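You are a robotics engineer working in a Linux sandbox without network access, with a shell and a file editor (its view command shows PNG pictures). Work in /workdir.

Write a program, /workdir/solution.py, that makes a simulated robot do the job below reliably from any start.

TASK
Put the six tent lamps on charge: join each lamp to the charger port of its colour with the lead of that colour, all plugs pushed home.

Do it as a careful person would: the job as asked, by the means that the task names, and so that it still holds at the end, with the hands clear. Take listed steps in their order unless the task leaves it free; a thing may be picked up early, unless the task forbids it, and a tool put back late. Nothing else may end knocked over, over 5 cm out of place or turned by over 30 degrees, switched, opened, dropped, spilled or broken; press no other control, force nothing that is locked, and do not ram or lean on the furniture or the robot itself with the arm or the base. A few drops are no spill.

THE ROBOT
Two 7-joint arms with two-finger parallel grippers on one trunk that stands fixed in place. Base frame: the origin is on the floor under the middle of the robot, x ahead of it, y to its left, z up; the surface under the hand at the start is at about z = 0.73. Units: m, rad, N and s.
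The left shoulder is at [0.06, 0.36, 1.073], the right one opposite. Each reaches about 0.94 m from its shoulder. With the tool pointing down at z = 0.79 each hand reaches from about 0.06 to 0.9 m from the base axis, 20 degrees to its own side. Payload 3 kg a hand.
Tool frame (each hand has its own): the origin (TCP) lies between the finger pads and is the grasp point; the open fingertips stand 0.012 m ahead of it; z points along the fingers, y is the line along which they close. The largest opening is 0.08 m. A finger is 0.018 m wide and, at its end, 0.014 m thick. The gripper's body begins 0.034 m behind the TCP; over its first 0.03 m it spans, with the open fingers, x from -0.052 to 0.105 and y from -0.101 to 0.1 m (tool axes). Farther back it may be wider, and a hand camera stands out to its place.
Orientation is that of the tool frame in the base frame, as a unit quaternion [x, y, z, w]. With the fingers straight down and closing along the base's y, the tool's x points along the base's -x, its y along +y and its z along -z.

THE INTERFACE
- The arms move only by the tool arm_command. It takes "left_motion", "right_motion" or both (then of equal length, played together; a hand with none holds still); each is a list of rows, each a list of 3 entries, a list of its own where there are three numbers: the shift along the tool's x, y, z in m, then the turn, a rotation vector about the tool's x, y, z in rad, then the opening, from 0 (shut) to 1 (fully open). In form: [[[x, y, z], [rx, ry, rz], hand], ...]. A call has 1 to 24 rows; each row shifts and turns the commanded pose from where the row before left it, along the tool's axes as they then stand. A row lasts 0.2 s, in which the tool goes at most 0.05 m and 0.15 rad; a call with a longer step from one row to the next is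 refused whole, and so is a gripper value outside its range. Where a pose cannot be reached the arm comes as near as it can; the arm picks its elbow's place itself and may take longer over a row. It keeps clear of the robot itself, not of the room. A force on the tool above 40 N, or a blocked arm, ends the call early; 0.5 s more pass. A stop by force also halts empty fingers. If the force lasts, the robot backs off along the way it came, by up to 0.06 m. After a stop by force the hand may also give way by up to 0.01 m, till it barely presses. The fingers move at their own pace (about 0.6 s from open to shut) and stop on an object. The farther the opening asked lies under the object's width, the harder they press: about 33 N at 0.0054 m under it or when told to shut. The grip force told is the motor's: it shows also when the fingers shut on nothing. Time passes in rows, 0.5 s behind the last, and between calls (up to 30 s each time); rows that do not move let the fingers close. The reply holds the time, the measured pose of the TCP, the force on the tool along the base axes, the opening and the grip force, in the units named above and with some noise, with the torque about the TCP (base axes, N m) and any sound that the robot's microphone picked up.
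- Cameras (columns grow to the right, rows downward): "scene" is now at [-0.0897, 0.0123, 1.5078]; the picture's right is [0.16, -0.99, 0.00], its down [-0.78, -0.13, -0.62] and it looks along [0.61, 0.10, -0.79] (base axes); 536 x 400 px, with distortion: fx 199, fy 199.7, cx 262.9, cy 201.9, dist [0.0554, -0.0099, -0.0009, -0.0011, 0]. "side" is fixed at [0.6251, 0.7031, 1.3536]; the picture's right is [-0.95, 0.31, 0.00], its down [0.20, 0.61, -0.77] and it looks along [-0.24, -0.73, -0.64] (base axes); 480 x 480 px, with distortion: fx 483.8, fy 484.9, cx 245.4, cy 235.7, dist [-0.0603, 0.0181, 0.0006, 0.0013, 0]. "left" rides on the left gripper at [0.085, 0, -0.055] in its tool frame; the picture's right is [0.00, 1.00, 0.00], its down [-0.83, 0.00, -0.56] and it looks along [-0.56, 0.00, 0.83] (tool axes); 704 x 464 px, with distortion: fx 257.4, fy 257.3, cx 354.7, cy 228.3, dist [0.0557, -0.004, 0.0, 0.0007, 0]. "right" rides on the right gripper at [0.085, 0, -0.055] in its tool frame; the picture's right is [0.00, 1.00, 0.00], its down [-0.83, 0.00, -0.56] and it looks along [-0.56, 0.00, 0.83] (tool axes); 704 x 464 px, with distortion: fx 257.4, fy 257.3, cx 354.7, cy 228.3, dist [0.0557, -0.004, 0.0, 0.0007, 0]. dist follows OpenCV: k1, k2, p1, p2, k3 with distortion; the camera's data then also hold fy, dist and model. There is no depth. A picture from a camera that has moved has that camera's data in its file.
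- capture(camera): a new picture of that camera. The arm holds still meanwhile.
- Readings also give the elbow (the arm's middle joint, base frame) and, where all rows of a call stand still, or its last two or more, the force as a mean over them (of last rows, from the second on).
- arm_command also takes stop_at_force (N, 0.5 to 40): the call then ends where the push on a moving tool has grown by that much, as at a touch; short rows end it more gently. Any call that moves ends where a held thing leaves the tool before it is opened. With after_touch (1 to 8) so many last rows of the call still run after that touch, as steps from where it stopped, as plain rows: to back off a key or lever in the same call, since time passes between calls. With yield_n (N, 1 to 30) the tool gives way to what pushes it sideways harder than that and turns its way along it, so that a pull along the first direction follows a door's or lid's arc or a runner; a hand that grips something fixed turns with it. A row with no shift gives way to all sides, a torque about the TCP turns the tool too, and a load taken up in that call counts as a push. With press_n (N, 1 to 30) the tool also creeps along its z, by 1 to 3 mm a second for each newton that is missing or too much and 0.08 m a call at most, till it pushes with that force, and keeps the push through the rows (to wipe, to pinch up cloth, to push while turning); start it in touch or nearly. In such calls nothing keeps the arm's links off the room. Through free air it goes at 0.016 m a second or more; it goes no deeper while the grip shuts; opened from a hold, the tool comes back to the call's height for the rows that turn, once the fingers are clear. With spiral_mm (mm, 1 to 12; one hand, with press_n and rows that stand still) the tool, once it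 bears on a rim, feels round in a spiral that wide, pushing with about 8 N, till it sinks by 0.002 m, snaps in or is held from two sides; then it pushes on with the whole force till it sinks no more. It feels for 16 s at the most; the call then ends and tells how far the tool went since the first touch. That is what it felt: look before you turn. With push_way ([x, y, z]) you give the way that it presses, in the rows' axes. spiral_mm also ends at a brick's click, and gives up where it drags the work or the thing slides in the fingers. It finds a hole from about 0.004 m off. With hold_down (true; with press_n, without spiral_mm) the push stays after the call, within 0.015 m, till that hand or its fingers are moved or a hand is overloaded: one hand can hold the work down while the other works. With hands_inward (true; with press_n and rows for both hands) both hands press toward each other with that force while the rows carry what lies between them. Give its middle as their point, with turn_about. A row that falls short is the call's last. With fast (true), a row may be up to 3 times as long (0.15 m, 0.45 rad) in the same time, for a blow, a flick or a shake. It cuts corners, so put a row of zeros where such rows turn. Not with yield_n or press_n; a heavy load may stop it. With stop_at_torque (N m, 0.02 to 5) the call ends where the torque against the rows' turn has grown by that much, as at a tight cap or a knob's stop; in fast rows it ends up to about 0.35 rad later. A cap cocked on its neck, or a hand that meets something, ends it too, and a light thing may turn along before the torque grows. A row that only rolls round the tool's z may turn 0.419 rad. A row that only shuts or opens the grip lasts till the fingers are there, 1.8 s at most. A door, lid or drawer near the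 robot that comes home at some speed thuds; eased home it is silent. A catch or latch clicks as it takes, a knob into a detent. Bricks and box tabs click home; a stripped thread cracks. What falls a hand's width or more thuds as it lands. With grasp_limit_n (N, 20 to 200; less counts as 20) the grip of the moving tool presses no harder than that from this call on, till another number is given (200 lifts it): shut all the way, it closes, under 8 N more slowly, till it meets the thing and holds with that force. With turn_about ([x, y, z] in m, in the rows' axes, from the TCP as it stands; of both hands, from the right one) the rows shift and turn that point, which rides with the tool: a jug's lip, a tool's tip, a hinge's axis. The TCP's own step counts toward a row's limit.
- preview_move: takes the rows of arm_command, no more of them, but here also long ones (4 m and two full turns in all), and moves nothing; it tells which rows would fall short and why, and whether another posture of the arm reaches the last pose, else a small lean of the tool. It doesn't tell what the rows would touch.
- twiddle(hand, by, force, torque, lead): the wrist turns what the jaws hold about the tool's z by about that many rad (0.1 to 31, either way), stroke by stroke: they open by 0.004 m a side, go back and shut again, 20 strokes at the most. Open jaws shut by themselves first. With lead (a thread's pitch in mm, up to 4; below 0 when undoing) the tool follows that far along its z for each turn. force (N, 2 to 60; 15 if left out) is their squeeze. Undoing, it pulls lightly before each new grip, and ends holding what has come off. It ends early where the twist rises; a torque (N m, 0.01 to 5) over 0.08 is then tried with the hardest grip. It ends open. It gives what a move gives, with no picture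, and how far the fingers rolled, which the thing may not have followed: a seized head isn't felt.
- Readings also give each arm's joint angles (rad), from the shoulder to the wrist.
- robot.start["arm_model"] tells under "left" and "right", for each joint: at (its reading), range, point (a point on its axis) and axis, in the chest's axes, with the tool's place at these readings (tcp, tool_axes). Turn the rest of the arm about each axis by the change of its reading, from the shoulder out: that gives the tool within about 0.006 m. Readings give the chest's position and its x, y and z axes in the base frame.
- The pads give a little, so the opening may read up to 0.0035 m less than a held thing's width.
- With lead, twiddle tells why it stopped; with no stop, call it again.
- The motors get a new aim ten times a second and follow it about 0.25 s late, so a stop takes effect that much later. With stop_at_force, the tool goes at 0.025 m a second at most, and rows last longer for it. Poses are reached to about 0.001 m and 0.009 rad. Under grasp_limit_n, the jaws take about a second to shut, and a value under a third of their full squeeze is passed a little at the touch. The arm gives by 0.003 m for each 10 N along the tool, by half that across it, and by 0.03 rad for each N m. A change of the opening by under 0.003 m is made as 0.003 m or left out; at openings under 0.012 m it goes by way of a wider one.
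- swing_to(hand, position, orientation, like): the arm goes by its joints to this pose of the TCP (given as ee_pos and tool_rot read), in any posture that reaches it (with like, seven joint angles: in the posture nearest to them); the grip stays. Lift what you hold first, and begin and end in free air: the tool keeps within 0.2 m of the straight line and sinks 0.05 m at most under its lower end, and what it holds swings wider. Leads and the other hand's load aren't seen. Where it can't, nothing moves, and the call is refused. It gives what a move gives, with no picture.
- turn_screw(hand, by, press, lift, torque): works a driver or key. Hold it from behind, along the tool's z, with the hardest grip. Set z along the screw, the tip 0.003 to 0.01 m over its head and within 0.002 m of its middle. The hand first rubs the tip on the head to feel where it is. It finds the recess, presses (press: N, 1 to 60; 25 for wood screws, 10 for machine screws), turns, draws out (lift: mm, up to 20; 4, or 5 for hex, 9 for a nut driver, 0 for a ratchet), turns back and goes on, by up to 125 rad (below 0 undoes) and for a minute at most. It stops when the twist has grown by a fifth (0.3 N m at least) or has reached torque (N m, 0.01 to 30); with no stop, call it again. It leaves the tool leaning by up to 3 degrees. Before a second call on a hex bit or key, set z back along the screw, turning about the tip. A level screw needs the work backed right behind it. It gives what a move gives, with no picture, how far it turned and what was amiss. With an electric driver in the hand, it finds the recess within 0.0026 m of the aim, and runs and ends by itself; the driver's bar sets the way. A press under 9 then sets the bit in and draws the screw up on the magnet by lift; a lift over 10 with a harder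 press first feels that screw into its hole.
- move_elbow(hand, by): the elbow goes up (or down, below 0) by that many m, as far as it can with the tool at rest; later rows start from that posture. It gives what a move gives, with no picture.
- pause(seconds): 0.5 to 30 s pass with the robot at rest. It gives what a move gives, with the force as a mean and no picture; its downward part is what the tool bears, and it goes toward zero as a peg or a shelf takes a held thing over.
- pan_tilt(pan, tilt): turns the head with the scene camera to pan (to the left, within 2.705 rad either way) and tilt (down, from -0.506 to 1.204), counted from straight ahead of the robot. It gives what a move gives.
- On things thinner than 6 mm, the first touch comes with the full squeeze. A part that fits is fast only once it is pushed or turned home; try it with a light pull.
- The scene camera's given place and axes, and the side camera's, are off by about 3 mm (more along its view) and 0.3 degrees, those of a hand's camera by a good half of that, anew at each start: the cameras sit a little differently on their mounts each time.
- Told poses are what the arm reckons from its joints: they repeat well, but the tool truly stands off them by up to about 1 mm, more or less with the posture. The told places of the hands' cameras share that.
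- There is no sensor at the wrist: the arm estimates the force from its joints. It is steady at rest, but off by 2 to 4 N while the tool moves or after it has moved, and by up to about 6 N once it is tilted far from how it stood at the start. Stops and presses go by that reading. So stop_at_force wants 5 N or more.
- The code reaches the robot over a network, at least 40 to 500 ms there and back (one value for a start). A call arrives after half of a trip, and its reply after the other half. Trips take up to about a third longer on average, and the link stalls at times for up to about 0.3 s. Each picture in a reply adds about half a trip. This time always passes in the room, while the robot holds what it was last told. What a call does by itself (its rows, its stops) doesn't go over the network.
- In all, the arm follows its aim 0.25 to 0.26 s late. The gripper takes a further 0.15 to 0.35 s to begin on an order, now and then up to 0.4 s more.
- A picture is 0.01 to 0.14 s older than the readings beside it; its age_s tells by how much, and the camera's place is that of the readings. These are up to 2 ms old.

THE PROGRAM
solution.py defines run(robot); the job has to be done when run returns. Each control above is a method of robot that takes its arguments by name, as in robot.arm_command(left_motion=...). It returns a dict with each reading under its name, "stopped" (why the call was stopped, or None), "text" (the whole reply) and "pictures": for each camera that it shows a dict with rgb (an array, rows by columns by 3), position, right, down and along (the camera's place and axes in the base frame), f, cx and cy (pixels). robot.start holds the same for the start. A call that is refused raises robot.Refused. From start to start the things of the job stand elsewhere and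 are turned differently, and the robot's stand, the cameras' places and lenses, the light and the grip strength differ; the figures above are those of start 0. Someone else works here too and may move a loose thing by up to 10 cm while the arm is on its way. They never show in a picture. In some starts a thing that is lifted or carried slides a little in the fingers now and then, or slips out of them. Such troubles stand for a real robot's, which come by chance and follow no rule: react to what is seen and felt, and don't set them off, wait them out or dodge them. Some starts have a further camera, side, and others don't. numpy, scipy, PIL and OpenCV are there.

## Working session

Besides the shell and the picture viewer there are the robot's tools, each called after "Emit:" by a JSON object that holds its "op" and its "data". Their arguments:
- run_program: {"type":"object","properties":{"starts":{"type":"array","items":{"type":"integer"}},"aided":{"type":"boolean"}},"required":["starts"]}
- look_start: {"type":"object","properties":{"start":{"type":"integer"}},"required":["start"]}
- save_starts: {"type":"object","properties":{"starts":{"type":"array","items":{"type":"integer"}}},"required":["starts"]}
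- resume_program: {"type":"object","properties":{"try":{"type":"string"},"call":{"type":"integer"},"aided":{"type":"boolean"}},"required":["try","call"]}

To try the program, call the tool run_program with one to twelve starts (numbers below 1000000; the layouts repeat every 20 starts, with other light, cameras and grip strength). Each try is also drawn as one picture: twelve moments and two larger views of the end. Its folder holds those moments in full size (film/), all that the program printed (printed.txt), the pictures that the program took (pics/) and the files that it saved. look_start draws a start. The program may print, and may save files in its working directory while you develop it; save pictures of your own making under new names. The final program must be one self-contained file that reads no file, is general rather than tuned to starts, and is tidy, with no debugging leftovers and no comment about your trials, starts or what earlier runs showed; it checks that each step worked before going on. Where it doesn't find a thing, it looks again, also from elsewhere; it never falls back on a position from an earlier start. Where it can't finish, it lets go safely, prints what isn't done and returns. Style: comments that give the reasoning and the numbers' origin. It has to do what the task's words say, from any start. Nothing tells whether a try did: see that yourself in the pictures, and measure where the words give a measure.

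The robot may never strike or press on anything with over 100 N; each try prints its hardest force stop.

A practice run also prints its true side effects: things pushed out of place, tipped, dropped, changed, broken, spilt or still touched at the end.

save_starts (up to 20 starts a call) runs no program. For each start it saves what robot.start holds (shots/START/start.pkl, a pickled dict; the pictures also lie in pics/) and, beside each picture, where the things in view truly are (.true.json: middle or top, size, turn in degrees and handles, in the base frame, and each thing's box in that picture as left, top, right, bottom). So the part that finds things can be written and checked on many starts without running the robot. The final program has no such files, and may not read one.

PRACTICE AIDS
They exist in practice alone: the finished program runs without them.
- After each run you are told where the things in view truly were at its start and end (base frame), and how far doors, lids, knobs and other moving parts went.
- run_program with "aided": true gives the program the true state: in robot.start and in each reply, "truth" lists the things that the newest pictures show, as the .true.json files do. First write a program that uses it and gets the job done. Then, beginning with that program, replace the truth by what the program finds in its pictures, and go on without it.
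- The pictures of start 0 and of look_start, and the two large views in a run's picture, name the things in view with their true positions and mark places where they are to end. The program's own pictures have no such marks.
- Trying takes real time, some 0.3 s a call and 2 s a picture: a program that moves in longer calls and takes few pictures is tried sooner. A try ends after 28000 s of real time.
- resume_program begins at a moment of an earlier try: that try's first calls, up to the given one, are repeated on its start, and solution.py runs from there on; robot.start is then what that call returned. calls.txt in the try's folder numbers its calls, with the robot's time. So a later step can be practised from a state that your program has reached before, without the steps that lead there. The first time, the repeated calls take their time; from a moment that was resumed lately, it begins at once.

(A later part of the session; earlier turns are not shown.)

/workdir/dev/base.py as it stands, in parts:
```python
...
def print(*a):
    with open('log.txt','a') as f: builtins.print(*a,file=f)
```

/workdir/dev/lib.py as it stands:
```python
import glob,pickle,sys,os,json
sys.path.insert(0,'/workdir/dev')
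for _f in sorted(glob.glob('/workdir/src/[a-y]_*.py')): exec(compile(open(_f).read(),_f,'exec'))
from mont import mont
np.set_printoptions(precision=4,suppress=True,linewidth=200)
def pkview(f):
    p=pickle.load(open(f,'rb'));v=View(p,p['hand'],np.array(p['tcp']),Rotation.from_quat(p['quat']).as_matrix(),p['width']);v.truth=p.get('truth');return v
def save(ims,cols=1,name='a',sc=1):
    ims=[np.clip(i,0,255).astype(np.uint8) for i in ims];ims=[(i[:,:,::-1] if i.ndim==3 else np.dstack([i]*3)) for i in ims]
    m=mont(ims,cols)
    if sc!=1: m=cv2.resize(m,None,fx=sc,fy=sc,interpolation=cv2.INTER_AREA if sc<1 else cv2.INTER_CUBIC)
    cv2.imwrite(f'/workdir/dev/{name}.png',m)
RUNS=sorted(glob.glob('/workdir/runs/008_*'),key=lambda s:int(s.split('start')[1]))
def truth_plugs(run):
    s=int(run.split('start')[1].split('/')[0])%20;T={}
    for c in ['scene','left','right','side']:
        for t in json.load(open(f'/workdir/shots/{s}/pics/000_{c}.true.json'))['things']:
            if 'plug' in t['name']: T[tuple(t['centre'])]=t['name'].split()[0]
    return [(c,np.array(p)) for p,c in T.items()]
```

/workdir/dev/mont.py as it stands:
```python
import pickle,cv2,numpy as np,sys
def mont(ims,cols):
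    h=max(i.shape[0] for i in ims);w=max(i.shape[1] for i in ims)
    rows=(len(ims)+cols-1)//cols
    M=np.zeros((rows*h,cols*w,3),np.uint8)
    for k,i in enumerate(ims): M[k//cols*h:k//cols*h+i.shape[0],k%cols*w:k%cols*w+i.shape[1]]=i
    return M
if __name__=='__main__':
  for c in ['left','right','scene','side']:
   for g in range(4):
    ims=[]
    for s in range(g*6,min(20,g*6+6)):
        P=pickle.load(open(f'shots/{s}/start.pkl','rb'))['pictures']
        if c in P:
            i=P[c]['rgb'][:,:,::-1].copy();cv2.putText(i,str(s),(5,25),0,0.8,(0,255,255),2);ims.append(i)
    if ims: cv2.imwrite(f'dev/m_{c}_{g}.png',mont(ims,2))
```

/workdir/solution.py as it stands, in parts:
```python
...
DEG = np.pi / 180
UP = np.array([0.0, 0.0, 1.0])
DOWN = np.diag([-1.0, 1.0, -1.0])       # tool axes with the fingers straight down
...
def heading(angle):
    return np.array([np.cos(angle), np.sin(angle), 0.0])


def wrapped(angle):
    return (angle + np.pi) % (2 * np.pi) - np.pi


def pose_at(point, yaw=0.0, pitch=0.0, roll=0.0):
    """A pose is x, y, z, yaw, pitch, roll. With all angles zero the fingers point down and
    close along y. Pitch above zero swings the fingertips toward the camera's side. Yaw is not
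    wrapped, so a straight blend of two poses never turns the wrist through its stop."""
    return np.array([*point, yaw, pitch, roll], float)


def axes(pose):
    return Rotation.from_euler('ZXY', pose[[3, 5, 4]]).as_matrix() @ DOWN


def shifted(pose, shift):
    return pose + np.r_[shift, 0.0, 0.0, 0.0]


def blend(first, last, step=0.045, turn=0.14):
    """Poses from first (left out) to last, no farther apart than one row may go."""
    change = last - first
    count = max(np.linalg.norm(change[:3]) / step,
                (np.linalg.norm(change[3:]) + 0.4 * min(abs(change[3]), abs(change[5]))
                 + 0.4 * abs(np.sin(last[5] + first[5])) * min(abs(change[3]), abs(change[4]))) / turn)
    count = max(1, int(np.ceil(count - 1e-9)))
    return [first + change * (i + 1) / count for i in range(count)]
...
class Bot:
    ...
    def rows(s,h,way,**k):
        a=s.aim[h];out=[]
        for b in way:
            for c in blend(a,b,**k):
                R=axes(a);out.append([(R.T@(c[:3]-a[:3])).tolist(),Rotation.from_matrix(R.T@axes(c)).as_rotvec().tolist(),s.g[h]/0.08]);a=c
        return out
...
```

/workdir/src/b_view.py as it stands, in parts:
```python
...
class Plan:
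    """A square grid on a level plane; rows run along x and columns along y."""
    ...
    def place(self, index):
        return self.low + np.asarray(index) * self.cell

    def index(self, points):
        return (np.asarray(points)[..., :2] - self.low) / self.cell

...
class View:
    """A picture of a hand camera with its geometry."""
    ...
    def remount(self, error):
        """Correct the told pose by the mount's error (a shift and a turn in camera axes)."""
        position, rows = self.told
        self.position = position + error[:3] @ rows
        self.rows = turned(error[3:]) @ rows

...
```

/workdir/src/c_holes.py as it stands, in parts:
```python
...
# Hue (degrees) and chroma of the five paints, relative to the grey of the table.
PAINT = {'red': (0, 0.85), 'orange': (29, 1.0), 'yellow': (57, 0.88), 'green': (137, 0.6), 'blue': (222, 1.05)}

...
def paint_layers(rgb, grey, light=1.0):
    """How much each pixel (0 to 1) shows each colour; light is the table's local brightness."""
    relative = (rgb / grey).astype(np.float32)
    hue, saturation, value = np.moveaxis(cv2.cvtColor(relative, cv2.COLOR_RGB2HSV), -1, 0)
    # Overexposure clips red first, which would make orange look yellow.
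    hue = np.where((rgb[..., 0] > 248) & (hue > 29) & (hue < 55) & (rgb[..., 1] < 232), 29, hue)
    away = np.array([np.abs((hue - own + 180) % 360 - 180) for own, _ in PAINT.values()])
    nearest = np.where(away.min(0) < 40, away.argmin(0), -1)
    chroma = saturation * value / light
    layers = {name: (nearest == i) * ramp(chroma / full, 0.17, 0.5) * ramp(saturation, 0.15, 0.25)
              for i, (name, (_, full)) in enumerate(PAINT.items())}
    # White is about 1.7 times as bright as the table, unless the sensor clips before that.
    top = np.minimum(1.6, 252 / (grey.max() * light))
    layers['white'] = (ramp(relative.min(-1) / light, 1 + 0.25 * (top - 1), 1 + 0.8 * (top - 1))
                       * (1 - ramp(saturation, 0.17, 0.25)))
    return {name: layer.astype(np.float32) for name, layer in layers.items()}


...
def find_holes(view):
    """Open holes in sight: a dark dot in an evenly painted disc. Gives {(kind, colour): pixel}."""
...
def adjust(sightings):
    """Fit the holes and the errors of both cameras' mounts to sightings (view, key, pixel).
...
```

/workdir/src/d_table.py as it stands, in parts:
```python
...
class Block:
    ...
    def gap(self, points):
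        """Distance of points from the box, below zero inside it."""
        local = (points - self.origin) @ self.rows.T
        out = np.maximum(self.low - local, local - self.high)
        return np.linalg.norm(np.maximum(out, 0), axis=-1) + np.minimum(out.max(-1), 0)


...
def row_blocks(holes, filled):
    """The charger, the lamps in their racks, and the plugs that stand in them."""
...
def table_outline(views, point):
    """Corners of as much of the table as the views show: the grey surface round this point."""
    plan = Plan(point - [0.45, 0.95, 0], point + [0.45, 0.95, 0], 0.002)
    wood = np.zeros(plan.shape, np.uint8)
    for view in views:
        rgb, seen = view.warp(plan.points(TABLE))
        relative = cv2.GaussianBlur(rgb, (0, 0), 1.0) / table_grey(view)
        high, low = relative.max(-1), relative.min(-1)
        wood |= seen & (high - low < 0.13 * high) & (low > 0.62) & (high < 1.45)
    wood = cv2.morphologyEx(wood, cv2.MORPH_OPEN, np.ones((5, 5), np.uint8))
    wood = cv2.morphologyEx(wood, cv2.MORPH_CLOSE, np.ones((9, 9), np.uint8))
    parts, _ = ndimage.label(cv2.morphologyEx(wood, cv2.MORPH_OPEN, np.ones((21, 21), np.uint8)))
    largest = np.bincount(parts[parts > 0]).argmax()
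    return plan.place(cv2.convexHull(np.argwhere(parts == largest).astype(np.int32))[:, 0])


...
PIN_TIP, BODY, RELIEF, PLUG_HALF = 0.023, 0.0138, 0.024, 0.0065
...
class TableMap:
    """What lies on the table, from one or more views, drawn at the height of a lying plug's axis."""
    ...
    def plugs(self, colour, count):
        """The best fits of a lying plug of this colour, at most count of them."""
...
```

View /workdir/dev/a.png

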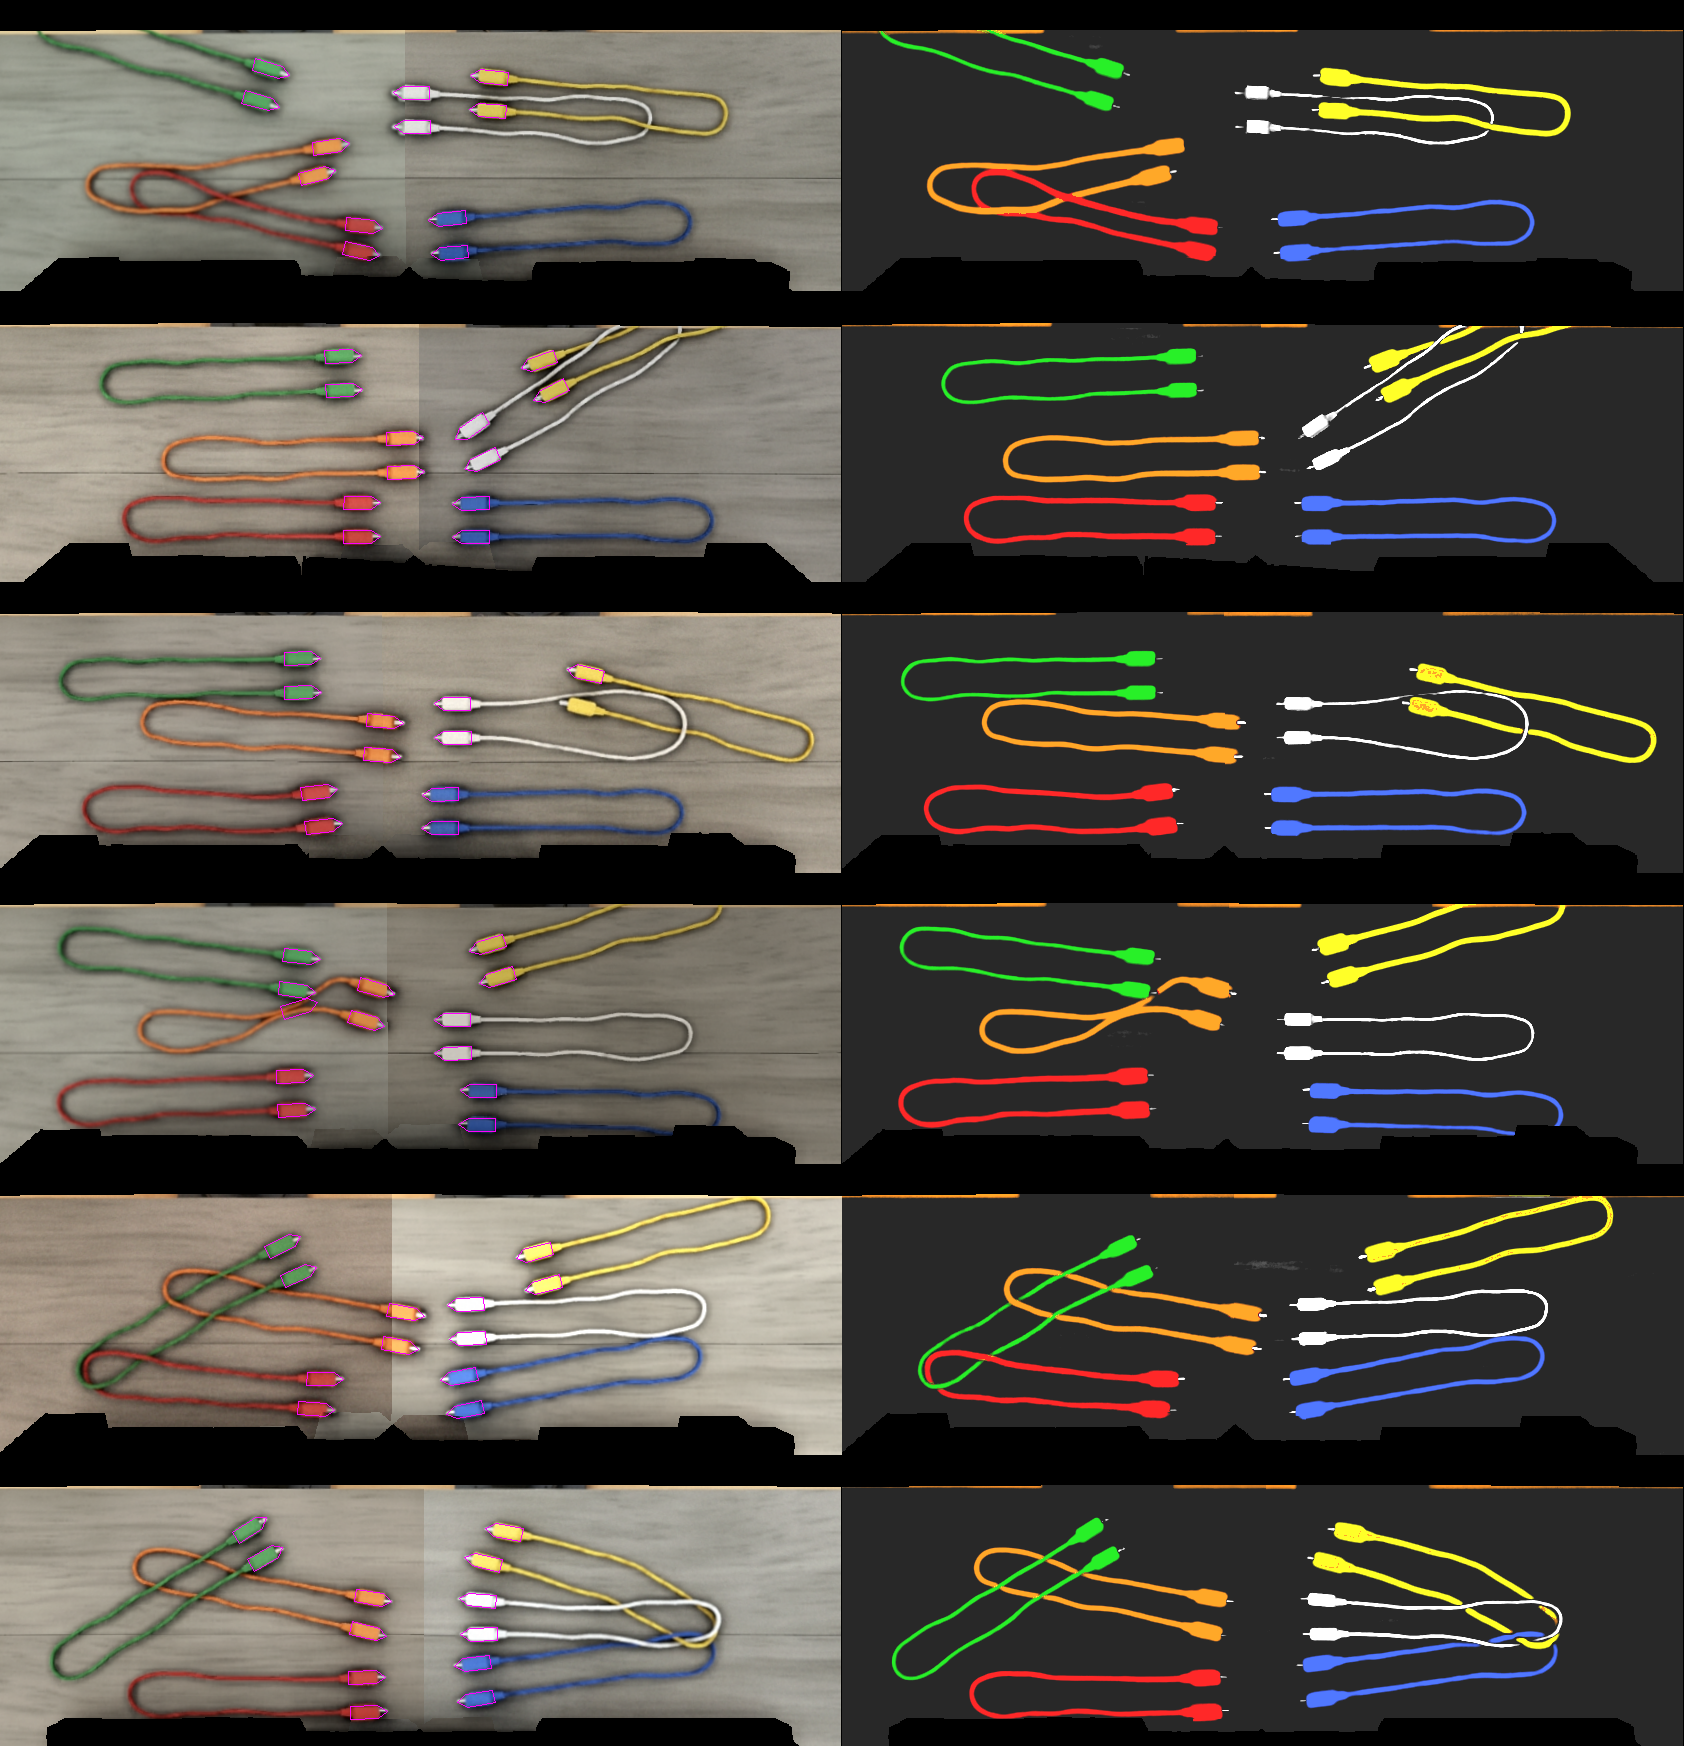

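```bash
cd /workdir; python3 - <<'E'
s=open('src/c_holes.py').read()
a=s.index("    # Overexposure clips red");b=s.index("    away = np.array")
s=s[:a]+s[b:]
s=s.replace("'orange': (29, 1.0)","'orange': (31, 1.0)")
s=s.replace("top = np.minimum(1.6, 252","top = np.minimum(1.5, 252").replace("1 + 0.25 * (top - 1), 1 + 0.8 * (top - 1)","1 + 0.2 * (top - 1), 1 + 0.7 * (top - 1)").replace("about 1.7 times","about 1.5 times")
open('src/c_holes.py','w').write(s)
s=open('src/d_table.py').read()
s=s.replace('''    return plan.place(cv2.convexHull(np.argwhere(parts == largest).astype(np.int32))[:, 0])''','''    inner = ndimage.binary_erosion(parts == largest, iterations=2)
    return plan.place(cv2.convexHull(np.argwhere(inner).astype(np.int32))[:, 0])''')
open('src/d_table.py','w').write(s)
E
cat > src/e_rig.py <<'E'


# ---------------------------------------------------------------------------------- the robot

SIDE = {'left': 1, 'right': -1}
OTHER = {'left': 'right', 'right': 'left'}
FULL_OPENING = 0.08

# The hand as spheres (x, y, z, radius) in the tool frame: the edges of the palm, the box on its
# back, the camera and the wrist.
HAND_BODY = np.array(
    [(x * s, y, z, 0.0) for y in np.linspace(-0.1, 0.1, 21) for s in (1, -1)
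     for x, z in ((0.018, -0.034), (0.03, -0.055), (0.032, -0.08), (0.032, -0.1))]
    + [(-0.052, y, z, 0.0) for y in (-0.017, 0.017) for z in (-0.046, -0.07, -0.1)]
    + [(*CAMERA, 0.024), (0, 0, -0.13, 0.048), (0, 0, -0.17, 0.05), (0, 0, -0.22, 0.06)])


def hand_gap(pose, blocks, opening=0.02):
    """The least distance between the hand at this pose and the blocks."""
    fingers = [(0, s * (opening / 2 + 0.007), z, 0.011) for s in (1, -1) for z in (0.004, -0.015)]
    body = np.r_[HAND_BODY, fingers]
    points = pose[:3] + body[:, :3] @ axes(pose).T
    return min((block.gap(points) - body[:, 3]).min() for block in blocks)


def camera_pose(place, yaw, pitch):
    """The pose that puts the hand's camera at this place."""
    pose = pose_at(place, yaw, pitch)
    return shifted(pose, -axes(pose) @ CAMERA)


class Rig:
    """Absolute poses on top of the robot's relative rows."""

    def __init__(self, robot):
        self.robot, self.reading = robot, robot.start
        self.aim = {hand: np.zeros(6) for hand in SIDE}
        self.aim = {hand: self.pose(hand) for hand in SIDE}
        self.opening = {hand: FULL_OPENING for hand in SIDE}
        self.mount = {hand: np.zeros(6) for hand in SIDE}

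    def pose(self, hand):
        """The measured pose, with the yaw on the same turn as the aim's."""
        yaw, roll, pitch = (Rotation.from_quat(self.reading[hand + '_tool_rot'])
                            * Rotation.from_matrix(DOWN)).as_euler('ZXY')
        return pose_at(self.reading[hand + '_ee_pos'], self.aim[hand][3] + wrapped(yaw - self.aim[hand][3]), pitch, roll)

    def width(self, hand):
        return self.reading[hand + '_grip_width']

    def row(self, hand, first, last):
        frame = axes(first)
        return [((last - first)[:3] @ frame).tolist(),
                Rotation.from_matrix(frame.T @ axes(last)).as_rotvec().tolist(),
                float(self.opening[hand] / FULL_OPENING)]

    def steps(self, hand, way, step=0.045, turn=0.14):
        poses = [self.aim[hand]]
        for pose in way:
            poses += blend(poses[-1], pose, step, turn)
        return poses

    def play(self, tracks, **options):
        """Run lists of poses, one row apart. False if something stopped a hand on its way."""
        length = max(map(len, tracks.values()))
        tracks = {hand: poses + poses[-1:] * (length - len(poses)) for hand, poses in tracks.items()}
        for at in range(0, length - 1, 24):
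            parts = {hand: poses[at:at + 25] for hand, poses in tracks.items()}
            self.reading = self.robot.arm_command(
                **{hand + '_motion': [self.row(hand, a, b) for a, b in zip(poses, poses[1:])]
                   for hand, poses in parts.items()}, **options)
            self.aim.update({hand: poses[-1] for hand, poses in parts.items()})
            # Rows count from the commanded pose, which the robot resets where it is held up.
            short = [hand for hand in parts if self.reading['stopped'] or f'{hand} hand out of reach' in self.reading['text']]
            self.aim.update({hand: self.pose(hand) for hand in short})
            if short:
                return False
        return True

    def move(self, hand, *way, step=0.045, turn=0.14, **options):
        return self.play({hand: self.steps(hand, way, step, turn)}, **options)

    def move_both(self, ways):
        return self.play({hand: self.steps(hand, way) for hand, way in ways.items()})

    def grip(self, hand, opening):
        self.opening[hand] = opening
        self.play({hand: [self.aim[hand]] * 2})
        return self.width(hand)

    def reaches(self, hand, *way):
        poses = self.steps(hand, way, 0.3, 0.7)
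        try:
            reply = self.robot.preview_move(**{hand + '_motion': [self.row(hand, a, b) for a, b in zip(poses, poses[1:])]})
        except self.robot.Refused:
            return False
        return f'{hand} hand would fall short' not in reply

    def look(self, hand):
        pose = self.pose(hand)
        view = View(self.robot.capture(camera=hand)['pictures'][hand], hand, pose[:3], axes(pose), self.width(hand))
        view.remount(self.mount[hand])
        return view
E
cat > dev/debug.py <<'E'


# ==== development logging (not part of the final program)
import builtins, pickle, time as _time
np.set_printoptions(precision=4, suppress=True, linewidth=200)
_T0 = _time.time()
def log(*a):
    with open('log.txt', 'a') as f: builtins.print(*a, file=f)
def deg(p): return f'[{p[0]:.4f} {p[1]:.4f} {p[2]:.4f} | {p[3]/DEG:.0f} {p[4]/DEG:.0f} {p[5]/DEG:.0f}]'
_play = Rig.play
_calls = [0]
class Spy:
    def __init__(s, r): s._r = r; s.start = r.start; s.Refused = r.Refused
    def __getattr__(s, n):
        def f(**k):
            _calls[0] += 1
            return getattr(s._r, n)(**k)
        return f
def _logged(self, tracks, **o):
    ok = _play(self, tracks, **o); r = self.reading
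    ex = [l[:150] for l in r['text'].split('\n') if not l.startswith(('time', 'left_', 'right_', 'chest', 'head', 'left joints', 'right joints', 'stops'))]
    for h in tracks:
        log(f"   #{_calls[0]} t={r['time']:.0f}/{_time.time()-_T0:.0f} {h[0]} {deg(self.pose(h))} e{((self.pose(h)-tracks[h][-1])[:3]*1000).round(1)} F{r[h+'_ft_force']} w{self.width(h)} el{np.round(r[h+'_elbow'],2)}", o or '', ex or '')
    return ok
Rig.play = _logged
_look = Rig.look
def _looked(self, hand):
    v = _look(self, hand); v.number = _calls[0]
    pickle.dump(dict(v.__dict__, rgb=v.rgb.astype(np.uint8), clear=None, mount=self.mount[hand]), open(f'v{_calls[0]:04d}.pkl', 'wb'))
    return v
Rig.look = _looked
E
cat > dev/exp1.py <<'E'
def run(robot):
    robot=Spy(robot);rig=Rig(robot)
    rig.move_both({h:[camera_pose([0.6,0.2*s,1.13],0,18*DEG)] for h,s in SIDE.items()})
    V=[rig.look(h) for h in SIDE];S=[(v,k,p) for v in V for k,p in find_holes(v).items()]
    holes,_=adjust(S);c=np.mean([p for k,p in holes.items() if k[0]=='port'],0)
    rig.opening={h:0.02 for h in SIDE}
    rig.move_both({h:[camera_pose([c[0]-0.01,c[1]+0.17*s,1.04],70*DEG*s,30*DEG)] for h,s in SIDE.items()})
    V+=[rig.look(h) for h in SIDE]
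    def survey():
        rig.opening={h:0.02 for h in SIDE}
        rig.move_both({h:[shifted(rig.aim[h],[0,0,max(0,0.96-rig.aim[h][2])]),camera_pose([c[0]-0.06,c[1]+0.2*s,1.05],0,32*DEG)] for h,s in SIDE.items()})
        return [rig.look(h) for h in SIDE]
    V+=survey()
    S=[(v,k,p) for v in V for k,p in find_holes(v).items()];holes,rig.mount=adjust(S);log(len(S),holes,rig.mount)
    c=np.mean(list(holes.values()),0);out=table_outline(V,c);blocks=row_blocks(holes,())
    def tmap(V): return TableMap(V,blocks,out,Plan(c-[.3,.6,0],c+[0,.6,0]))
    def side(): robot.capture(camera='side')
    def pick(h,plug):
        o=OTHER[h];s=SIDE[h]
        def gp(plug):
            yaw=s*(wrapped(s*(plug.yaw+np.pi)+20*DEG)-20*DEG)
            return pose_at([*(plug.point-0.004*heading(plug.yaw))[:2],0.746],yaw,45*DEG)
        g=gp(plug);a=shifted(g,-0.036*heading(plug.yaw)+0.055*UP);log('gap',hand_gap(g,blocks))
        rig.move_both({o:[pose_at([0.4,-0.55*s,1.1],0,20*DEG)],h:[shifted(a,0.12*UP),a]})
        M=TableMap([rig.look(h)],blocks,out,Plan(plug.point-0.07,plug.point+0.07,0.0005))
        p=min(M.plugs(plug.colour,2),key=lambda p:np.linalg.norm(p.point-plug.point));log('refined',p,p.point-plug.point)
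        g=gp(p);rig.move(h,shifted(g,0.013*UP-0.005*heading(p.yaw)));rig.move(h,g,step=0.004,stop_at_force=8)
        rig.grip(h,0);m=rig.pose(h);tip=(p.point+PIN_TIP*heading(p.yaw)-m[:3])@axes(m);tip[1]=0;log('tip',tip)
        return g,tip
    def at(hole,tip,up,yaw=0):
        p=pose_at(hole+up*UP,yaw,-45*DEG);return shifted(p,-axes(p)@tip)
    def insert(h,hole,tip):
        rig.move(h,at(hole,tip,0.055));rig.look(h);side()
        rig.move(h,at(hole,tip,0.003),step=0.02);rig.look(h)
        rig.play({h:[rig.aim[h]]*3},press_n=20,spiral_mm=5,push_way=[.707,0,.707]);m=rig.pose(h);log('home',m[:3]+axes(m)@tip-hole)
        rig.grip(h,0.024);rig.move(h,shifted(m,[-0.06,0,0.02]));rig.look(h);side()
    for colour,h1,h2,ang in (('green','right','left',-140),('yellow','left','left',140)):
        M=tmap(V[-2:]);plug=min(M.plugs(colour,2),key=lambda p:p.point[0])
        g,tip=pick(h1,plug);h=h1
        port=holes['port',colour];L=port+0.27*heading(ang*DEG)
        rig.move(h,shifted(g,0.1*UP));rig.look(h);side()
        rig.move(h,pose_at([L[0],L[1],1.24],g[3],30*DEG),step=0.03);side();robot.capture(camera='scene')
        rig.move(h,pose_at([L[0],L[1],1.2],g[3],30*DEG),step=0.01);side()
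        rig.move(h,pose_at([*(L+0.5*(port-L))[:2],1.04],g[3]/2,0),step=0.03);side()
        insert(h,port,tip)
        V=survey();M=tmap(V);P=M.plugs(colour,1);log('L',L,ang,P)
        h=h2;g,tip=pick(h,P[0]);lamp=holes['lamp',colour];mid=(lamp+port)/2
        rig.move(h,shifted(g,0.1*UP),pose_at([mid[0]-0.05,mid[1],1.12],0,0));side()
        rig.move(h,pose_at([mid[0]+0.12,mid[1],1.08],0,-30*DEG),at(lamp+[0.12,0,0],tip,0.08),step=0.03);side()
        insert(h,lamp,tip)
        V=survey();side()
E
cat src/[a-y]_*.py dev/debug.py dev/exp1.py > solution.py; cd dev; python3 t4.py | cut -c 1-9,50-
```

```text
_start1 1 [-0.4  0.1] [0.8 1.4] r0.94 r0.92 o0.91 o0.88 y0.93 y0.93 g0.93 g0.93 b0.96 b0.95 w0.91 w0.86 0.4 1.1s
_start2 1 [ 0.8 -1.2] [1.6 2. ] r0.95 r0.95 o0.93 o0.90 y0.94 y0.92 g0.96 g0.95 b0.95 b0.94 w0.93 w0.92 0.4 0.9s
_start3 1 [ 0.2 -0.3] [0.7 1. ] r0.95 r0.93 o0.92 o0.91 y0.92 y0.92 g0.96 g0.95 b0.95 b0.91 w0.84 w0.83 0.4 1.1s
_start4 1 [0.6 0.7] [1.2 1.9] r0.93 r0.93 o0.92 o0.90 y0.93 y0.93 g0.95 g0.94 b0.96 b0.91 w0.95 w0.90 0.4 0.9s
_start5 1 [ 0.  -0.2] [0.4 0.6] r0.95 r0.94 o0.95 o0.95 y0.92 y0.91 g0.96 g0.96 b0.94 b0.93 w0.91 w0.91 0.4 0.9s
_start6 1 [-0.8  0.9] [1.6 2.7] r0.94 r0.91 o0.91 o0.90 y0.93 y0.93 g0.97 g0.97 b0.95 b0.93 w0.90 w0.85 0.4 1.0s
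_start9 1 [ 0.1 -0.9] [1.1 2.3] r0.91 r0.91 r0.56 o0.89 o0.89 y0.94 y0.94 g0.97 g0.96 b0.96 b0.94 w0.79 w0.77 0.4 1.0s
start10 1 [-0.1  0.8] [0.8 1.4] r0.94 r0.94 o0.94 o0.93 y0.95 y0.95 g0.95 g0.94 b0.96 b0.95 w0.90 w0.87 0.4 0.9s
start11 1 [0.2 0. ] [1.  0.8] r0.95 r0.95 o0.94 o0.91 y0.95 y0.92 g0.96 g0.95 b0.96 b0.94 w0.91 w0.90 0.4 0.9s
start12 1 [0.8 0.2] [1.3 0.8] r0.93 r0.91 o0.94 o0.92 o0.57 y0.94 y0.94 g0.95 g0.95 b0.96 b0.95 w0.90 w0.88 0.4 0.9s
start18 1 [-0.3 -0.5] [0.7 1.7] r0.93 r0.93 o0.94 o0.94 y0.95 y0.93 g0.96 g0.95 b0.95 b0.93 w0.92 w0.91 0.4 0.9s
start19 1 [-0.2  0.4] [1.  1.5] r0.94 r0.93 o0.95 o0.93 y0.93 y0.92 g0.96 g0.95 b0.95 b0.94 w0.92 w0.90 0.4 0.9s
```

Emit:
{"op": "run_program", "data": {"starts": [0]}}

```text
start 0: the program ran to its end; ended at 157 s after 111 calls; force stops 0; side effects: none; picture: runs/010_start0/film.png
truly, at the start (base frame, m): red lead middle [0.539, -0.05, 0.733]; red plug middle [0.534, 0.084, 0.736], turned 53.0 degrees; red plug middle [0.568, 0.082, 0.736], turned 122.0 degrees; yellow lead middle [0.377, 0.317, 0.733]; yellow plug middle [0.39, 0.184, 0.736], turned 154.0 degrees; yellow plug middle [0.423, 0.191, 0.736], turned 155.0 degrees; green lead middle [0.388, -0.038, 0.733]; green plug middle [0.385, 0.096, 0.736], turned 76.0 degrees; green plug middle [0.418, 0.093, 0.736], turned 104.0 degrees; blue lead middle [0.559, 0.311, 0.733]; blue plug middle [0.544, 0.179, 0.736], turned 22.0 degrees; blue plug middle [0.572, 0.178, 0.736], turned 9.0 degrees; orange lead middle [0.501, -0.172, 0.733]; orange plug middle [0.474, -0.04, 0.736], turned 105.0 degrees; orange plug middle [0.508, -0.038, 0.737], turned -84.0 degrees; white lead middle [0.508, 0.312, 0.733]
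truly, at the end (base frame, m): red lead middle [0.539, -0.05, 0.733]; red plug middle [0.534, 0.084, 0.736], turned 53.0 degrees; red plug middle [0.568, 0.082, 0.736], turned 122.0 degrees; yellow lead middle [0.628, 0.221, 0.842]; yellow plug middle [0.63, 0.076, 0.818], turned -179.0 degrees; yellow plug middle [0.541, 0.324, 0.743], turned 87.0 degrees; green lead middle [0.712, 0.217, 0.81]; green plug middle [0.635, 0.184, 0.814], turned -1.0 degrees; green plug middle [0.64, 0.258, 0.838], turned 134.0 degrees; blue lead middle [0.56, 0.311, 0.733]; blue plug middle [0.544, 0.179, 0.736], turned 4.0 degrees; blue plug middle [0.572, 0.178, 0.736], turned 11.0 degrees; orange lead middle [0.501, -0.172, 0.733]; orange plug middle [0.474, -0.04, 0.736], turned 104.0 degrees; orange plug middle [0.508, -0.038, 0.737], turned -83.0 degrees; white lead middle [0.508, 0.312, 0.733]
```

```bash
cd /workdir; cat runs/010*/log.txt | cut -c1-330; cd dev; python3 - <<'E'
import glob,cv2,os
from mont import mont
fs=sorted(glob.glob('/workdir/runs/010_*/pics/*side.png'))[1:]
ims=[]
for f in fs:
    i=cv2.resize(cv2.imread(f),None,fx=0.66,fy=0.66,interpolation=cv2.INTER_AREA);cv2.putText(i,os.path.basename(f)[:-4],(3,14),0,0.5,(255,0,255),1);ims.append(i)
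cv2.imwrite('a.png',mont(ims,6))
E
```

```text
   #1 t=2/2 l [0.6636 0.1998 1.0513 | -0 18 -0] e[-0.2 -0.2 -0.1] F[-0.9, 2.4, -1.4] w0.08 el[0.27 0.32 1.32]  
   #1 t=2/2 r [0.6633 -0.2003 1.0515 | -0 18 0] e[-0.5 -0.3  0.1] F[0.7, -3.5, -1.5] w0.08 el[ 0.27 -0.31  1.32]  
   #4 t=6/10 l [0.6376 0.3064 0.9498 | 70 30 0] e[-0.1 -0.8 -0.1] F[-1.1, 0.7, 0.2] w0.0204 el[0.25 0.36 1.34]  
   #4 t=6/10 r [0.6373 -0.1194 0.9499 | -70 30 -0] e[-0.4  0.   0. ] F[-0.5, -1.7, 0.5] w0.0199 el[ 0.25 -0.31  1.33]  
   #7 t=10/16 l [0.6155 0.2928 0.9585 | 0 32 0] e[ 0.6 -1.1  0.2] F[0.9, 2.4, -2.0] w0.0204 el[0.28 0.34 1.31]  
   #7 t=10/16 r [0.6147 -0.1064 0.9583 | 0 32 -0] e[-0.2 -0.3 -0. ] F[1.8, -1.7, -1.1] w0.0199 el[ 0.3  -0.28  1.28]  
41 {('lamp', 'blue'): array([ 0.631 , -0.0688,  0.824 ]), ('lamp', 'green'): array([0.6302, 0.2676, 0.824 ]), ('lamp', 'orange'): array([ 0.6313, -0.1408,  0.824 ]), ('lamp', 'red'): array([0.6302, 0.4113, 0.824 ]), ('lamp', 'white'): array([ 0.6309, -0.2116,  0.824 ]), ('lamp', 'yellow'): array([0.6302, 0.3393, 0.824 ]), ('port
gap 0.11556748444664539
   #10 t=16/24 l [0.4000 0.5497 1.1001 | 0 20 0] e[ 0.  -0.3  0.1] F[0.5, 0.5, -1.2] w0.0204 el[0.04 0.37 1.4 ]  
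   #10 t=16/24 r [0.3835 0.0541 0.8011 | -93 45 0] e[ 0.5 -0.1  0.1] F[-1.3, -2.4, -0.5] w0.0199 el[ 0.23 -0.23  1.32]  
refined namespace(colour='green', point=array([0.3854, 0.0965, 0.7365]), yaw=np.float64(1.4805867398825798), quality=np.float64(0.9575044129446966)) [0.0002 0.0024 0.    ]
   #12 t=17/27 r [0.3853 0.0875 0.7587 | -95 45 -0] e[ 0.7 -0.1 -0.3] F[-0.4, -0.4, 0.9] w0.0199 el[ 0.25 -0.2   1.28]  
   #13 t=19/29 r [0.3848 0.0929 0.7461 | -95 45 -0] e[-0.3  0.3  0.1] F[-1.7, -2.1, 1.2] w0.0199 el[ 0.25 -0.19  1.27] {'stop_at_force': 8} 
   #14 t=20/30 r [0.3856 0.0932 0.7456 | -95 45 -0] e[ 0.5  0.6 -0.4] F[-1.7, -2.3, 1.1] w0.0124 el[ 0.25 -0.19  1.27]  
tip [0.0122 0.     0.025 ]
   #15 t=21/34 r [0.3850 0.0924 0.8461 | -95 45 -0] e[-0.1 -0.2  0.1] F[-1.0, -1.7, -0.4] w0.0124 el[ 0.21 -0.23  1.33]  
   #18 t=25/47 r [0.4294 0.0094 1.2396 | -95 30 0] e[ 0.5 -0.  -0.4] F[0.3, -1.1, -1.0] w0.0124 el[ 0.01 -0.34  1.4 ]  
   #21 t=27/56 r [0.4292 0.0099 1.2000 | -95 30 0] e[0.3 0.5 0. ] F[-1.2, -2.6, 0.4] w0.0124 el[ 0.02 -0.34  1.4 ]  
   #23 t=29/64 r [0.5329 0.0965 1.0403 | -48 -0 0] e[0.6 0.3 0.3] F[0.0, -1.3, -0.8] w0.0124 el[ 0.22 -0.26  1.34]  
   #25 t=32/74 r [0.6272 0.1832 0.8803 | 0 -45 -0] e[ 0.5  0.2 -0. ] F[-2.3, 0.5, -1.3] w0.0124 el[ 0.26 -0.16  1.23]  
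   #28 t=34/84 r [0.6275 0.1830 0.8288 | 0 -45 -0] e[ 0.8 -0.   0.5] F[-2.8, -0.4, -0.6] w0.0124 el[ 0.27 -0.15  1.2 ]  
   #30 t=38/111 r [0.6261 0.1837 0.8164 | -0 -47 -0] e[ -0.6   0.7 -11.9] F[-1.9, -0.7, 2.0] w0.0124 el[ 0.27 -0.14  1.19] {'press_n': 20, 'spiral_mm': 5, 'push_way': [0.707, 0, 0.707]} ['the right tool went since the first touch: [-0.0007, 0.0002, -0.0073]', 'heard: snap', 'stopped in row 2 (right hand): it sank and bears again
home [ 0.0002  0.0005 -0.0087]
   #31 t=39/113 r [0.6261 0.1836 0.8162 | -0 -47 -0] e[ 0.  -0.1 -0.2] F[-1.3, -0.2, 0.2] w0.0244 el[ 0.27 -0.14  1.19]  
   #32 t=40/115 r [0.5670 0.1830 0.8360 | -0 -47 -0] e[ 0.9 -0.7 -0.4] F[-1.6, -1.5, 0.2] w0.0244 el[ 0.24 -0.14  1.24]  
   #35 t=44/119 l [0.6144 0.2964 0.9578 | -0 32 0] e[-0.2  0.1 -0.5] F[-0.5, 2.4, -1.6] w0.0204 el[0.28 0.34 1.31]  
   #35 t=44/119 r [0.6153 -0.1036 0.9578 | 0 32 0] e[ 0.7  0.1 -0.5] F[2.0, -1.8, -1.1] w0.0204 el[ 0.32 -0.31  1.27]  
L [0.4289 0.0094 0.799 ] -140 [namespace(colour='green', point=array([ 0.4487, -0.0062,  0.7365]), yaw=np.float64(-2.957971243855013), quality=np.float64(0.9271659943334557))]
gap 0.02191752597187864
   #38 t=48/130 r [0.4004 -0.5502 1.0994 | 0 20 0] e[ 0.4 -0.2 -0.6] F[0.4, -1.6, -1.2] w0.0204 el[ 0.05 -0.35  1.4 ]  
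   #38 t=48/130 l [0.4884 0.0013 0.8003 | 11 45 0] e[ 0.4  0.2 -0.7] F[0.9, 2.1, -0.8] w0.0204 el[0.32 0.25 1.24]  
refined namespace(colour='green', point=array([ 0.448 , -0.0058,  0.7365]), yaw=np.float64(-2.9135008176572725), quality=np.float64(0.9457952213566413)) [-0.0007  0.0004  0.    ]
   #40 t=49/133 l [0.4579 -0.0029 0.7582 | 13 45 0] e[ 1.1  0.9 -0.8] F[0.5, 2.1, -0.7] w0.0204 el[0.32 0.24 1.23]  
   #41 t=51/138 l [0.4527 -0.0043 0.7454 | 13 45 0] e[ 0.8  0.6 -0.6] F[0.9, 2.3, -0.5] w0.0204 el[0.32 0.24 1.22] {'stop_at_force': 8} 
   #42 t=52/143 l [0.4526 -0.0045 0.7455 | 13 45 0] e[ 0.7  0.4 -0.5] F[1.0, 2.7, -0.3] w0.0124 el[0.32 0.24 1.22]  
tip [0.0133 0.     0.026 ]
   #43 t=55/155 l [0.5835 0.2260 1.1196 | 0 -0 0] e[ 0.5  0.7 -0.4] F[-0.8, 0.0, -1.3] w0.0124 el[0.12 0.34 1.39]  
   #45 t=58/171 l [0.7414 0.2672 0.9317 | 0 -45 0] e[ 0.1 -0.4 -0.1] F[0.1, 1.5, 1.8] w0.0124 el[0.27 0.27 1.31]  
   #47 t=60/177 l [0.6211 0.2682 0.9069 | 0 -45 0] e[-0.2  0.6  0.1] F[0.8, 1.5, 2.5] w0.0124 el[0.22 0.23 1.33]  
   #50 t=62/185 l [0.6222 0.2669 0.8701 | 0 -45 -0] e[ 0.9 -0.7 15.3] F[-0.2, 1.4, 2.8] w0.0124 el[0.25 0.25 1.31]  ['left hand out of reach, approached as far as the arm can: row 3 (row 3: joint 6 at its end (1 is at the shoulder); short by 0.014 m and 0.0 rad)']
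   #52 t=74/214 l [0.6224 0.2671 0.8666 | 0 -45 0] e[ 0.2  0.2 -3.5] F[-0.3, 1.5, 2.4] w0.0124 el[0.25 0.25 1.31] {'press_n': 20, 'spiral_mm': 5, 'push_way': [0.707, 0, 0.707]} ['left hand out of reach, approached as far as the arm can: row 2 (row 2: joint 6 at its end (1 is at the shoulder); short by 0.0 m and 0.0 rad)']
home [ 0.0009 -0.0003  0.0147]
   #53 t=76/220 l [0.6223 0.2668 0.8666 | 0 -45 0] e[-0.1 -0.3  0. ] F[-0.5, 1.4, 1.9] w0.0244 el[0.25 0.24 1.31]  
   #54 t=76/222 l [0.6223 0.2668 0.8665 | 0 -44 0] e[ 59.9  -0.3 -20.1] F[-0.3, 1.2, 1.9] w0.0244 el[0.25 0.24 1.31]  ['left hand out of reach, approached as far as the arm can: row 1 (row 1: joint 6 at its end (1 is at the shoulder); short by 0.032 m and 0.0 rad)']
   #57 t=80/229 l [0.6136 0.2960 0.9587 | 0 32 -0] e[-1.  -0.3  0.4] F[0.8, 1.6, -1.1] w0.0204 el[0.28 0.26 1.3 ]  
   #57 t=80/229 r [0.6154 -0.1034 0.9566 | 0 32 0] e[ 0.8  0.3 -1.7] F[3.4, -2.6, -2.1] w0.0204 el[ 0.32 -0.31  1.27]  
gap 0.1082750117685969
   #61 t=85/240 r [0.4005 -0.5501 1.0992 | 0 20 0] e[ 0.5 -0.1 -0.8] F[1.9, -2.5, -0.7] w0.0204 el[ 0.05 -0.35  1.4 ]  
   #61 t=85/240 l [0.3807 0.2215 0.8013 | 104 45 -0] e[-0.7 -0.3  0.3] F[-0.8, 2.0, 1.5] w0.0204 el[0.18 0.28 1.37]  
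refined namespace(colour='yellow', point=array([0.3903, 0.1831, 0.7365]), yaw=np.float64(-1.3187762328833017), quality=np.float64(0.9428982146364339)) [-0.0005  0.0001  0.    ]
   #63 t=87/244 l [0.3874 0.1920 0.7591 | 104 45 0] e[-0.7  0.2  0.1] F[-0.6, 2.2, 0.6] w0.0204 el[0.2  0.21 1.33]  
   #64 t=88/245 l [0.3893 0.1865 0.7463 | 104 45 0] e[-0.  -0.4  0.3] F[-0.6, 1.2, 2.0] w0.0204 el[0.21 0.2  1.31] {'stop_at_force': 8} 
   #65 t=89/247 l [0.3891 0.1865 0.7463 | 105 45 -0] e[-0.2 -0.4  0.3] F[-0.3, 1.4, 1.6] w0.0124 el[0.21 0.2  1.32]  
tip [0.0118 0.     0.0258]
   #66 t=90/252 l [0.3898 0.1864 0.8456 | 105 45 0] e[ 0.5 -0.5 -0.4] F[-0.6, 1.5, -0.1] w0.0124 el[0.14 0.32 1.39]  
   #69 t=94/276 l [0.4255 0.2490 1.2405 | 104 30 0] e[0.1 0.4 0.5] F[-0.1, 2.0, -0.3] w0.0124 el[-0.07  0.42  1.36]  
   #72 t=96/283 l [0.4253 0.2488 1.2002 | 104 30 -0] e[-0.1  0.2  0.2] F[1.1, 1.1, 1.2] w0.0124 el[-0.07  0.42  1.36]  
   #74 t=99/292 l [0.5283 0.1612 1.0410 | 52 0 -0] e[-0.5 -0.6  1. ] F[-0.1, 0.8, -1.1] w0.0124 el[0.11 0.34 1.4 ]  
   #76 t=102/307 l [0.6225 0.0744 0.8813 | 0 -45 0] e[ 0.2 -0.7  0.7] F[-0.7, 2.5, 2.1] w0.0124 el[0.16 0.12 1.26]  
   #79 t=104/315 l [0.6228 0.0747 0.8289 | 0 -45 0] e[ 0.5 -0.4  0.3] F[-0.4, 2.1, 2.8] w0.0124 el[0.17 0.09 1.22]  
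   #81 t=112/348 l [0.6203 0.0765 0.8210 | 1 -46 -1] e[-2.   1.4 -7.6] F[0.7, 1.2, 3.4] w0.0124 el[0.17 0.08 1.2 ] {'press_n': 20, 'spiral_mm': 5, 'push_way': [0.707, 0, 0.707]} ['the left tool went since the first touch: [-0.0018, 0.001, -0.003]', 'stopped in row 2 (left hand): it sank and bears again, or is held from two sides
home [-0.0015  0.0011 -0.0044]
   #82 t=114/351 l [0.6203 0.0766 0.8209 | 1 -46 -1] e[ 0.   0.1 -0.1] F[0.4, 1.8, 3.2] w0.0244 el[0.17 0.08 1.21]  
   #83 t=115/352 l [0.5611 0.0765 0.8410 | 1 -46 -1] e[0.8 0.  0. ] F[0.4, 1.9, 1.8] w0.0244 el[0.12 0.08 1.23]  
   #86 t=118/360 l [0.6140 0.2966 0.9576 | 0 32 -0] e[-0.6  0.3 -0.7] F[0.9, 2.1, -2.1] w0.0204 el[0.28 0.27 1.3 ]  
   #86 t=118/360 r [0.6145 -0.1032 0.9572 | -0 32 -0] e[-0.1  0.5 -1.1] F[1.1, -1.7, -2.1] w0.0204 el[ 0.31 -0.31  1.27]  
L [0.4254 0.2486 0.799 ] 140 [namespace(colour='yellow', point=array([0.4437, 0.3478, 0.7365]), yaw=np.float64(2.621790265631441), quality=np.float64(0.9026997110734409))]
gap 0.015237774914021923
   #89 t=123/371 r [0.4012 -0.5493 1.0986 | 0 20 -0] e[ 1.2  0.7 -1.4] F[0.8, -2.1, -1.4] w0.0204 el[ 0.05 -0.35  1.4 ]  
   #89 t=123/371 l [0.4781 0.3282 0.7999 | -30 45 -0] e[-0.3  0.3 -1.1] F[0.7, 3.2, -2.2] w0.0204 el[0.27 0.23 1.29]  
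refined namespace(colour='yellow', point=array([0.4439, 0.348 , 0.7365]), yaw=np.float64(2.6247610374061106), quality=np.float64(0.9548320203689257)) [0.0003 0.0002 0.    ]
   #91 t=124/373 l [0.4518 0.3440 0.7585 | -30 45 -0] e[ 0.1  0.5 -0.5] F[1.5, 2.6, -1.1] w0.0204 el[0.28 0.23 1.28]  
   #92 t=126/376 l [0.4477 0.3459 0.7450 | -30 45 -0] e[ 0.3 -0.1 -1. ] F[1.8, 1.7, 0.5] w0.0202 el[0.28 0.22 1.27] {'stop_at_force': 8} 
   #93 t=127/379 l [0.4476 0.3463 0.7450 | -30 45 -0] e[ 0.2  0.3 -1. ] F[2.0, 2.4, -1.0] w0.0124 el[0.28 0.22 1.27]  
tip [0.0132 0.     0.0251]
   #94 t=130/391 l [0.5816 0.2093 1.1195 | -0 -0 0] e[ 0.4  2.1 -0.5] F[0.4, 0.8, -1.0] w0.0124 el[0.13 0.35 1.39]  
   #96 t=134/407 l [0.7418 0.3402 0.9305 | -0 -45 -0] e[ 0.   0.9 -0.6] F[0.1, 2.2, 3.2] w0.0124 el[0.28 0.35 1.31]  
   #98 t=136/419 l [0.6219 0.3410 0.9050 | -0 -45 -0] e[ 0.1  1.7 -1.1] F[1.0, 0.7, 1.8] w0.0124 el[0.24 0.37 1.34]  
   #101 t=137/429 l [0.6223 0.3408 0.8910 | -0 -45 -0] e[ 0.5  1.5 36.9] F[0.4, 0.4, 2.1] w0.0124 el[0.26 0.34 1.34]  ['left hand out of reach, approached as far as the arm can: row 1 (row 1: joint 6 at its end (1 is at the shoulder); short by 0.003 m and 0.0 rad)']
   #103 t=150/456 l [0.6229 0.3410 0.8861 | -0 -44 -0] e[ 0.6  0.2 -4.9] F[-0.2, 0.6, 2.1] w0.0124 el[0.26 0.34 1.33] {'press_n': 20, 'spiral_mm': 5, 'push_way': [0.707, 0, 0.707]} ['left hand out of reach, approached as far as the arm can: row 2 (row 2: joint 6 at its end (1 is at the shoulder); short by 0.0 m and 0.0 rad)']
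home [0.0009 0.0016 0.0349]
   #104 t=151/460 l [0.6229 0.3409 0.8861 | -0 -44 -0] e[ 0.  -0.1  0. ] F[-0.2, 0.6, 1.9] w0.0244 el[0.26 0.34 1.33]  
   #105 t=152/464 l [0.6229 0.3410 0.8860 | -0 -44 -0] e[ 60.    0.  -20.1] F[-0.3, 0.5, 2.0] w0.0244 el[0.26 0.34 1.33]  ['left hand out of reach, approached as far as the arm can: row 1 (row 1: joint 6 at its end (1 is at the shoulder); short by 0.032 m and 0.0 rad)']
   #108 t=156/481 l [0.6150 0.2957 0.9581 | 0 32 0] e[ 0.4 -0.6 -0.2] F[1.3, 1.6, -1.6] w0.0204 el[0.28 0.29 1.31]  
   #108 t=156/481 r [0.6154 -0.1047 0.9578 | 0 32 0] e[ 0.8 -1.  -0.5] F[2.8, -1.9, -2.3] w0.0204 el[ 0.31 -0.31  1.27]  
```

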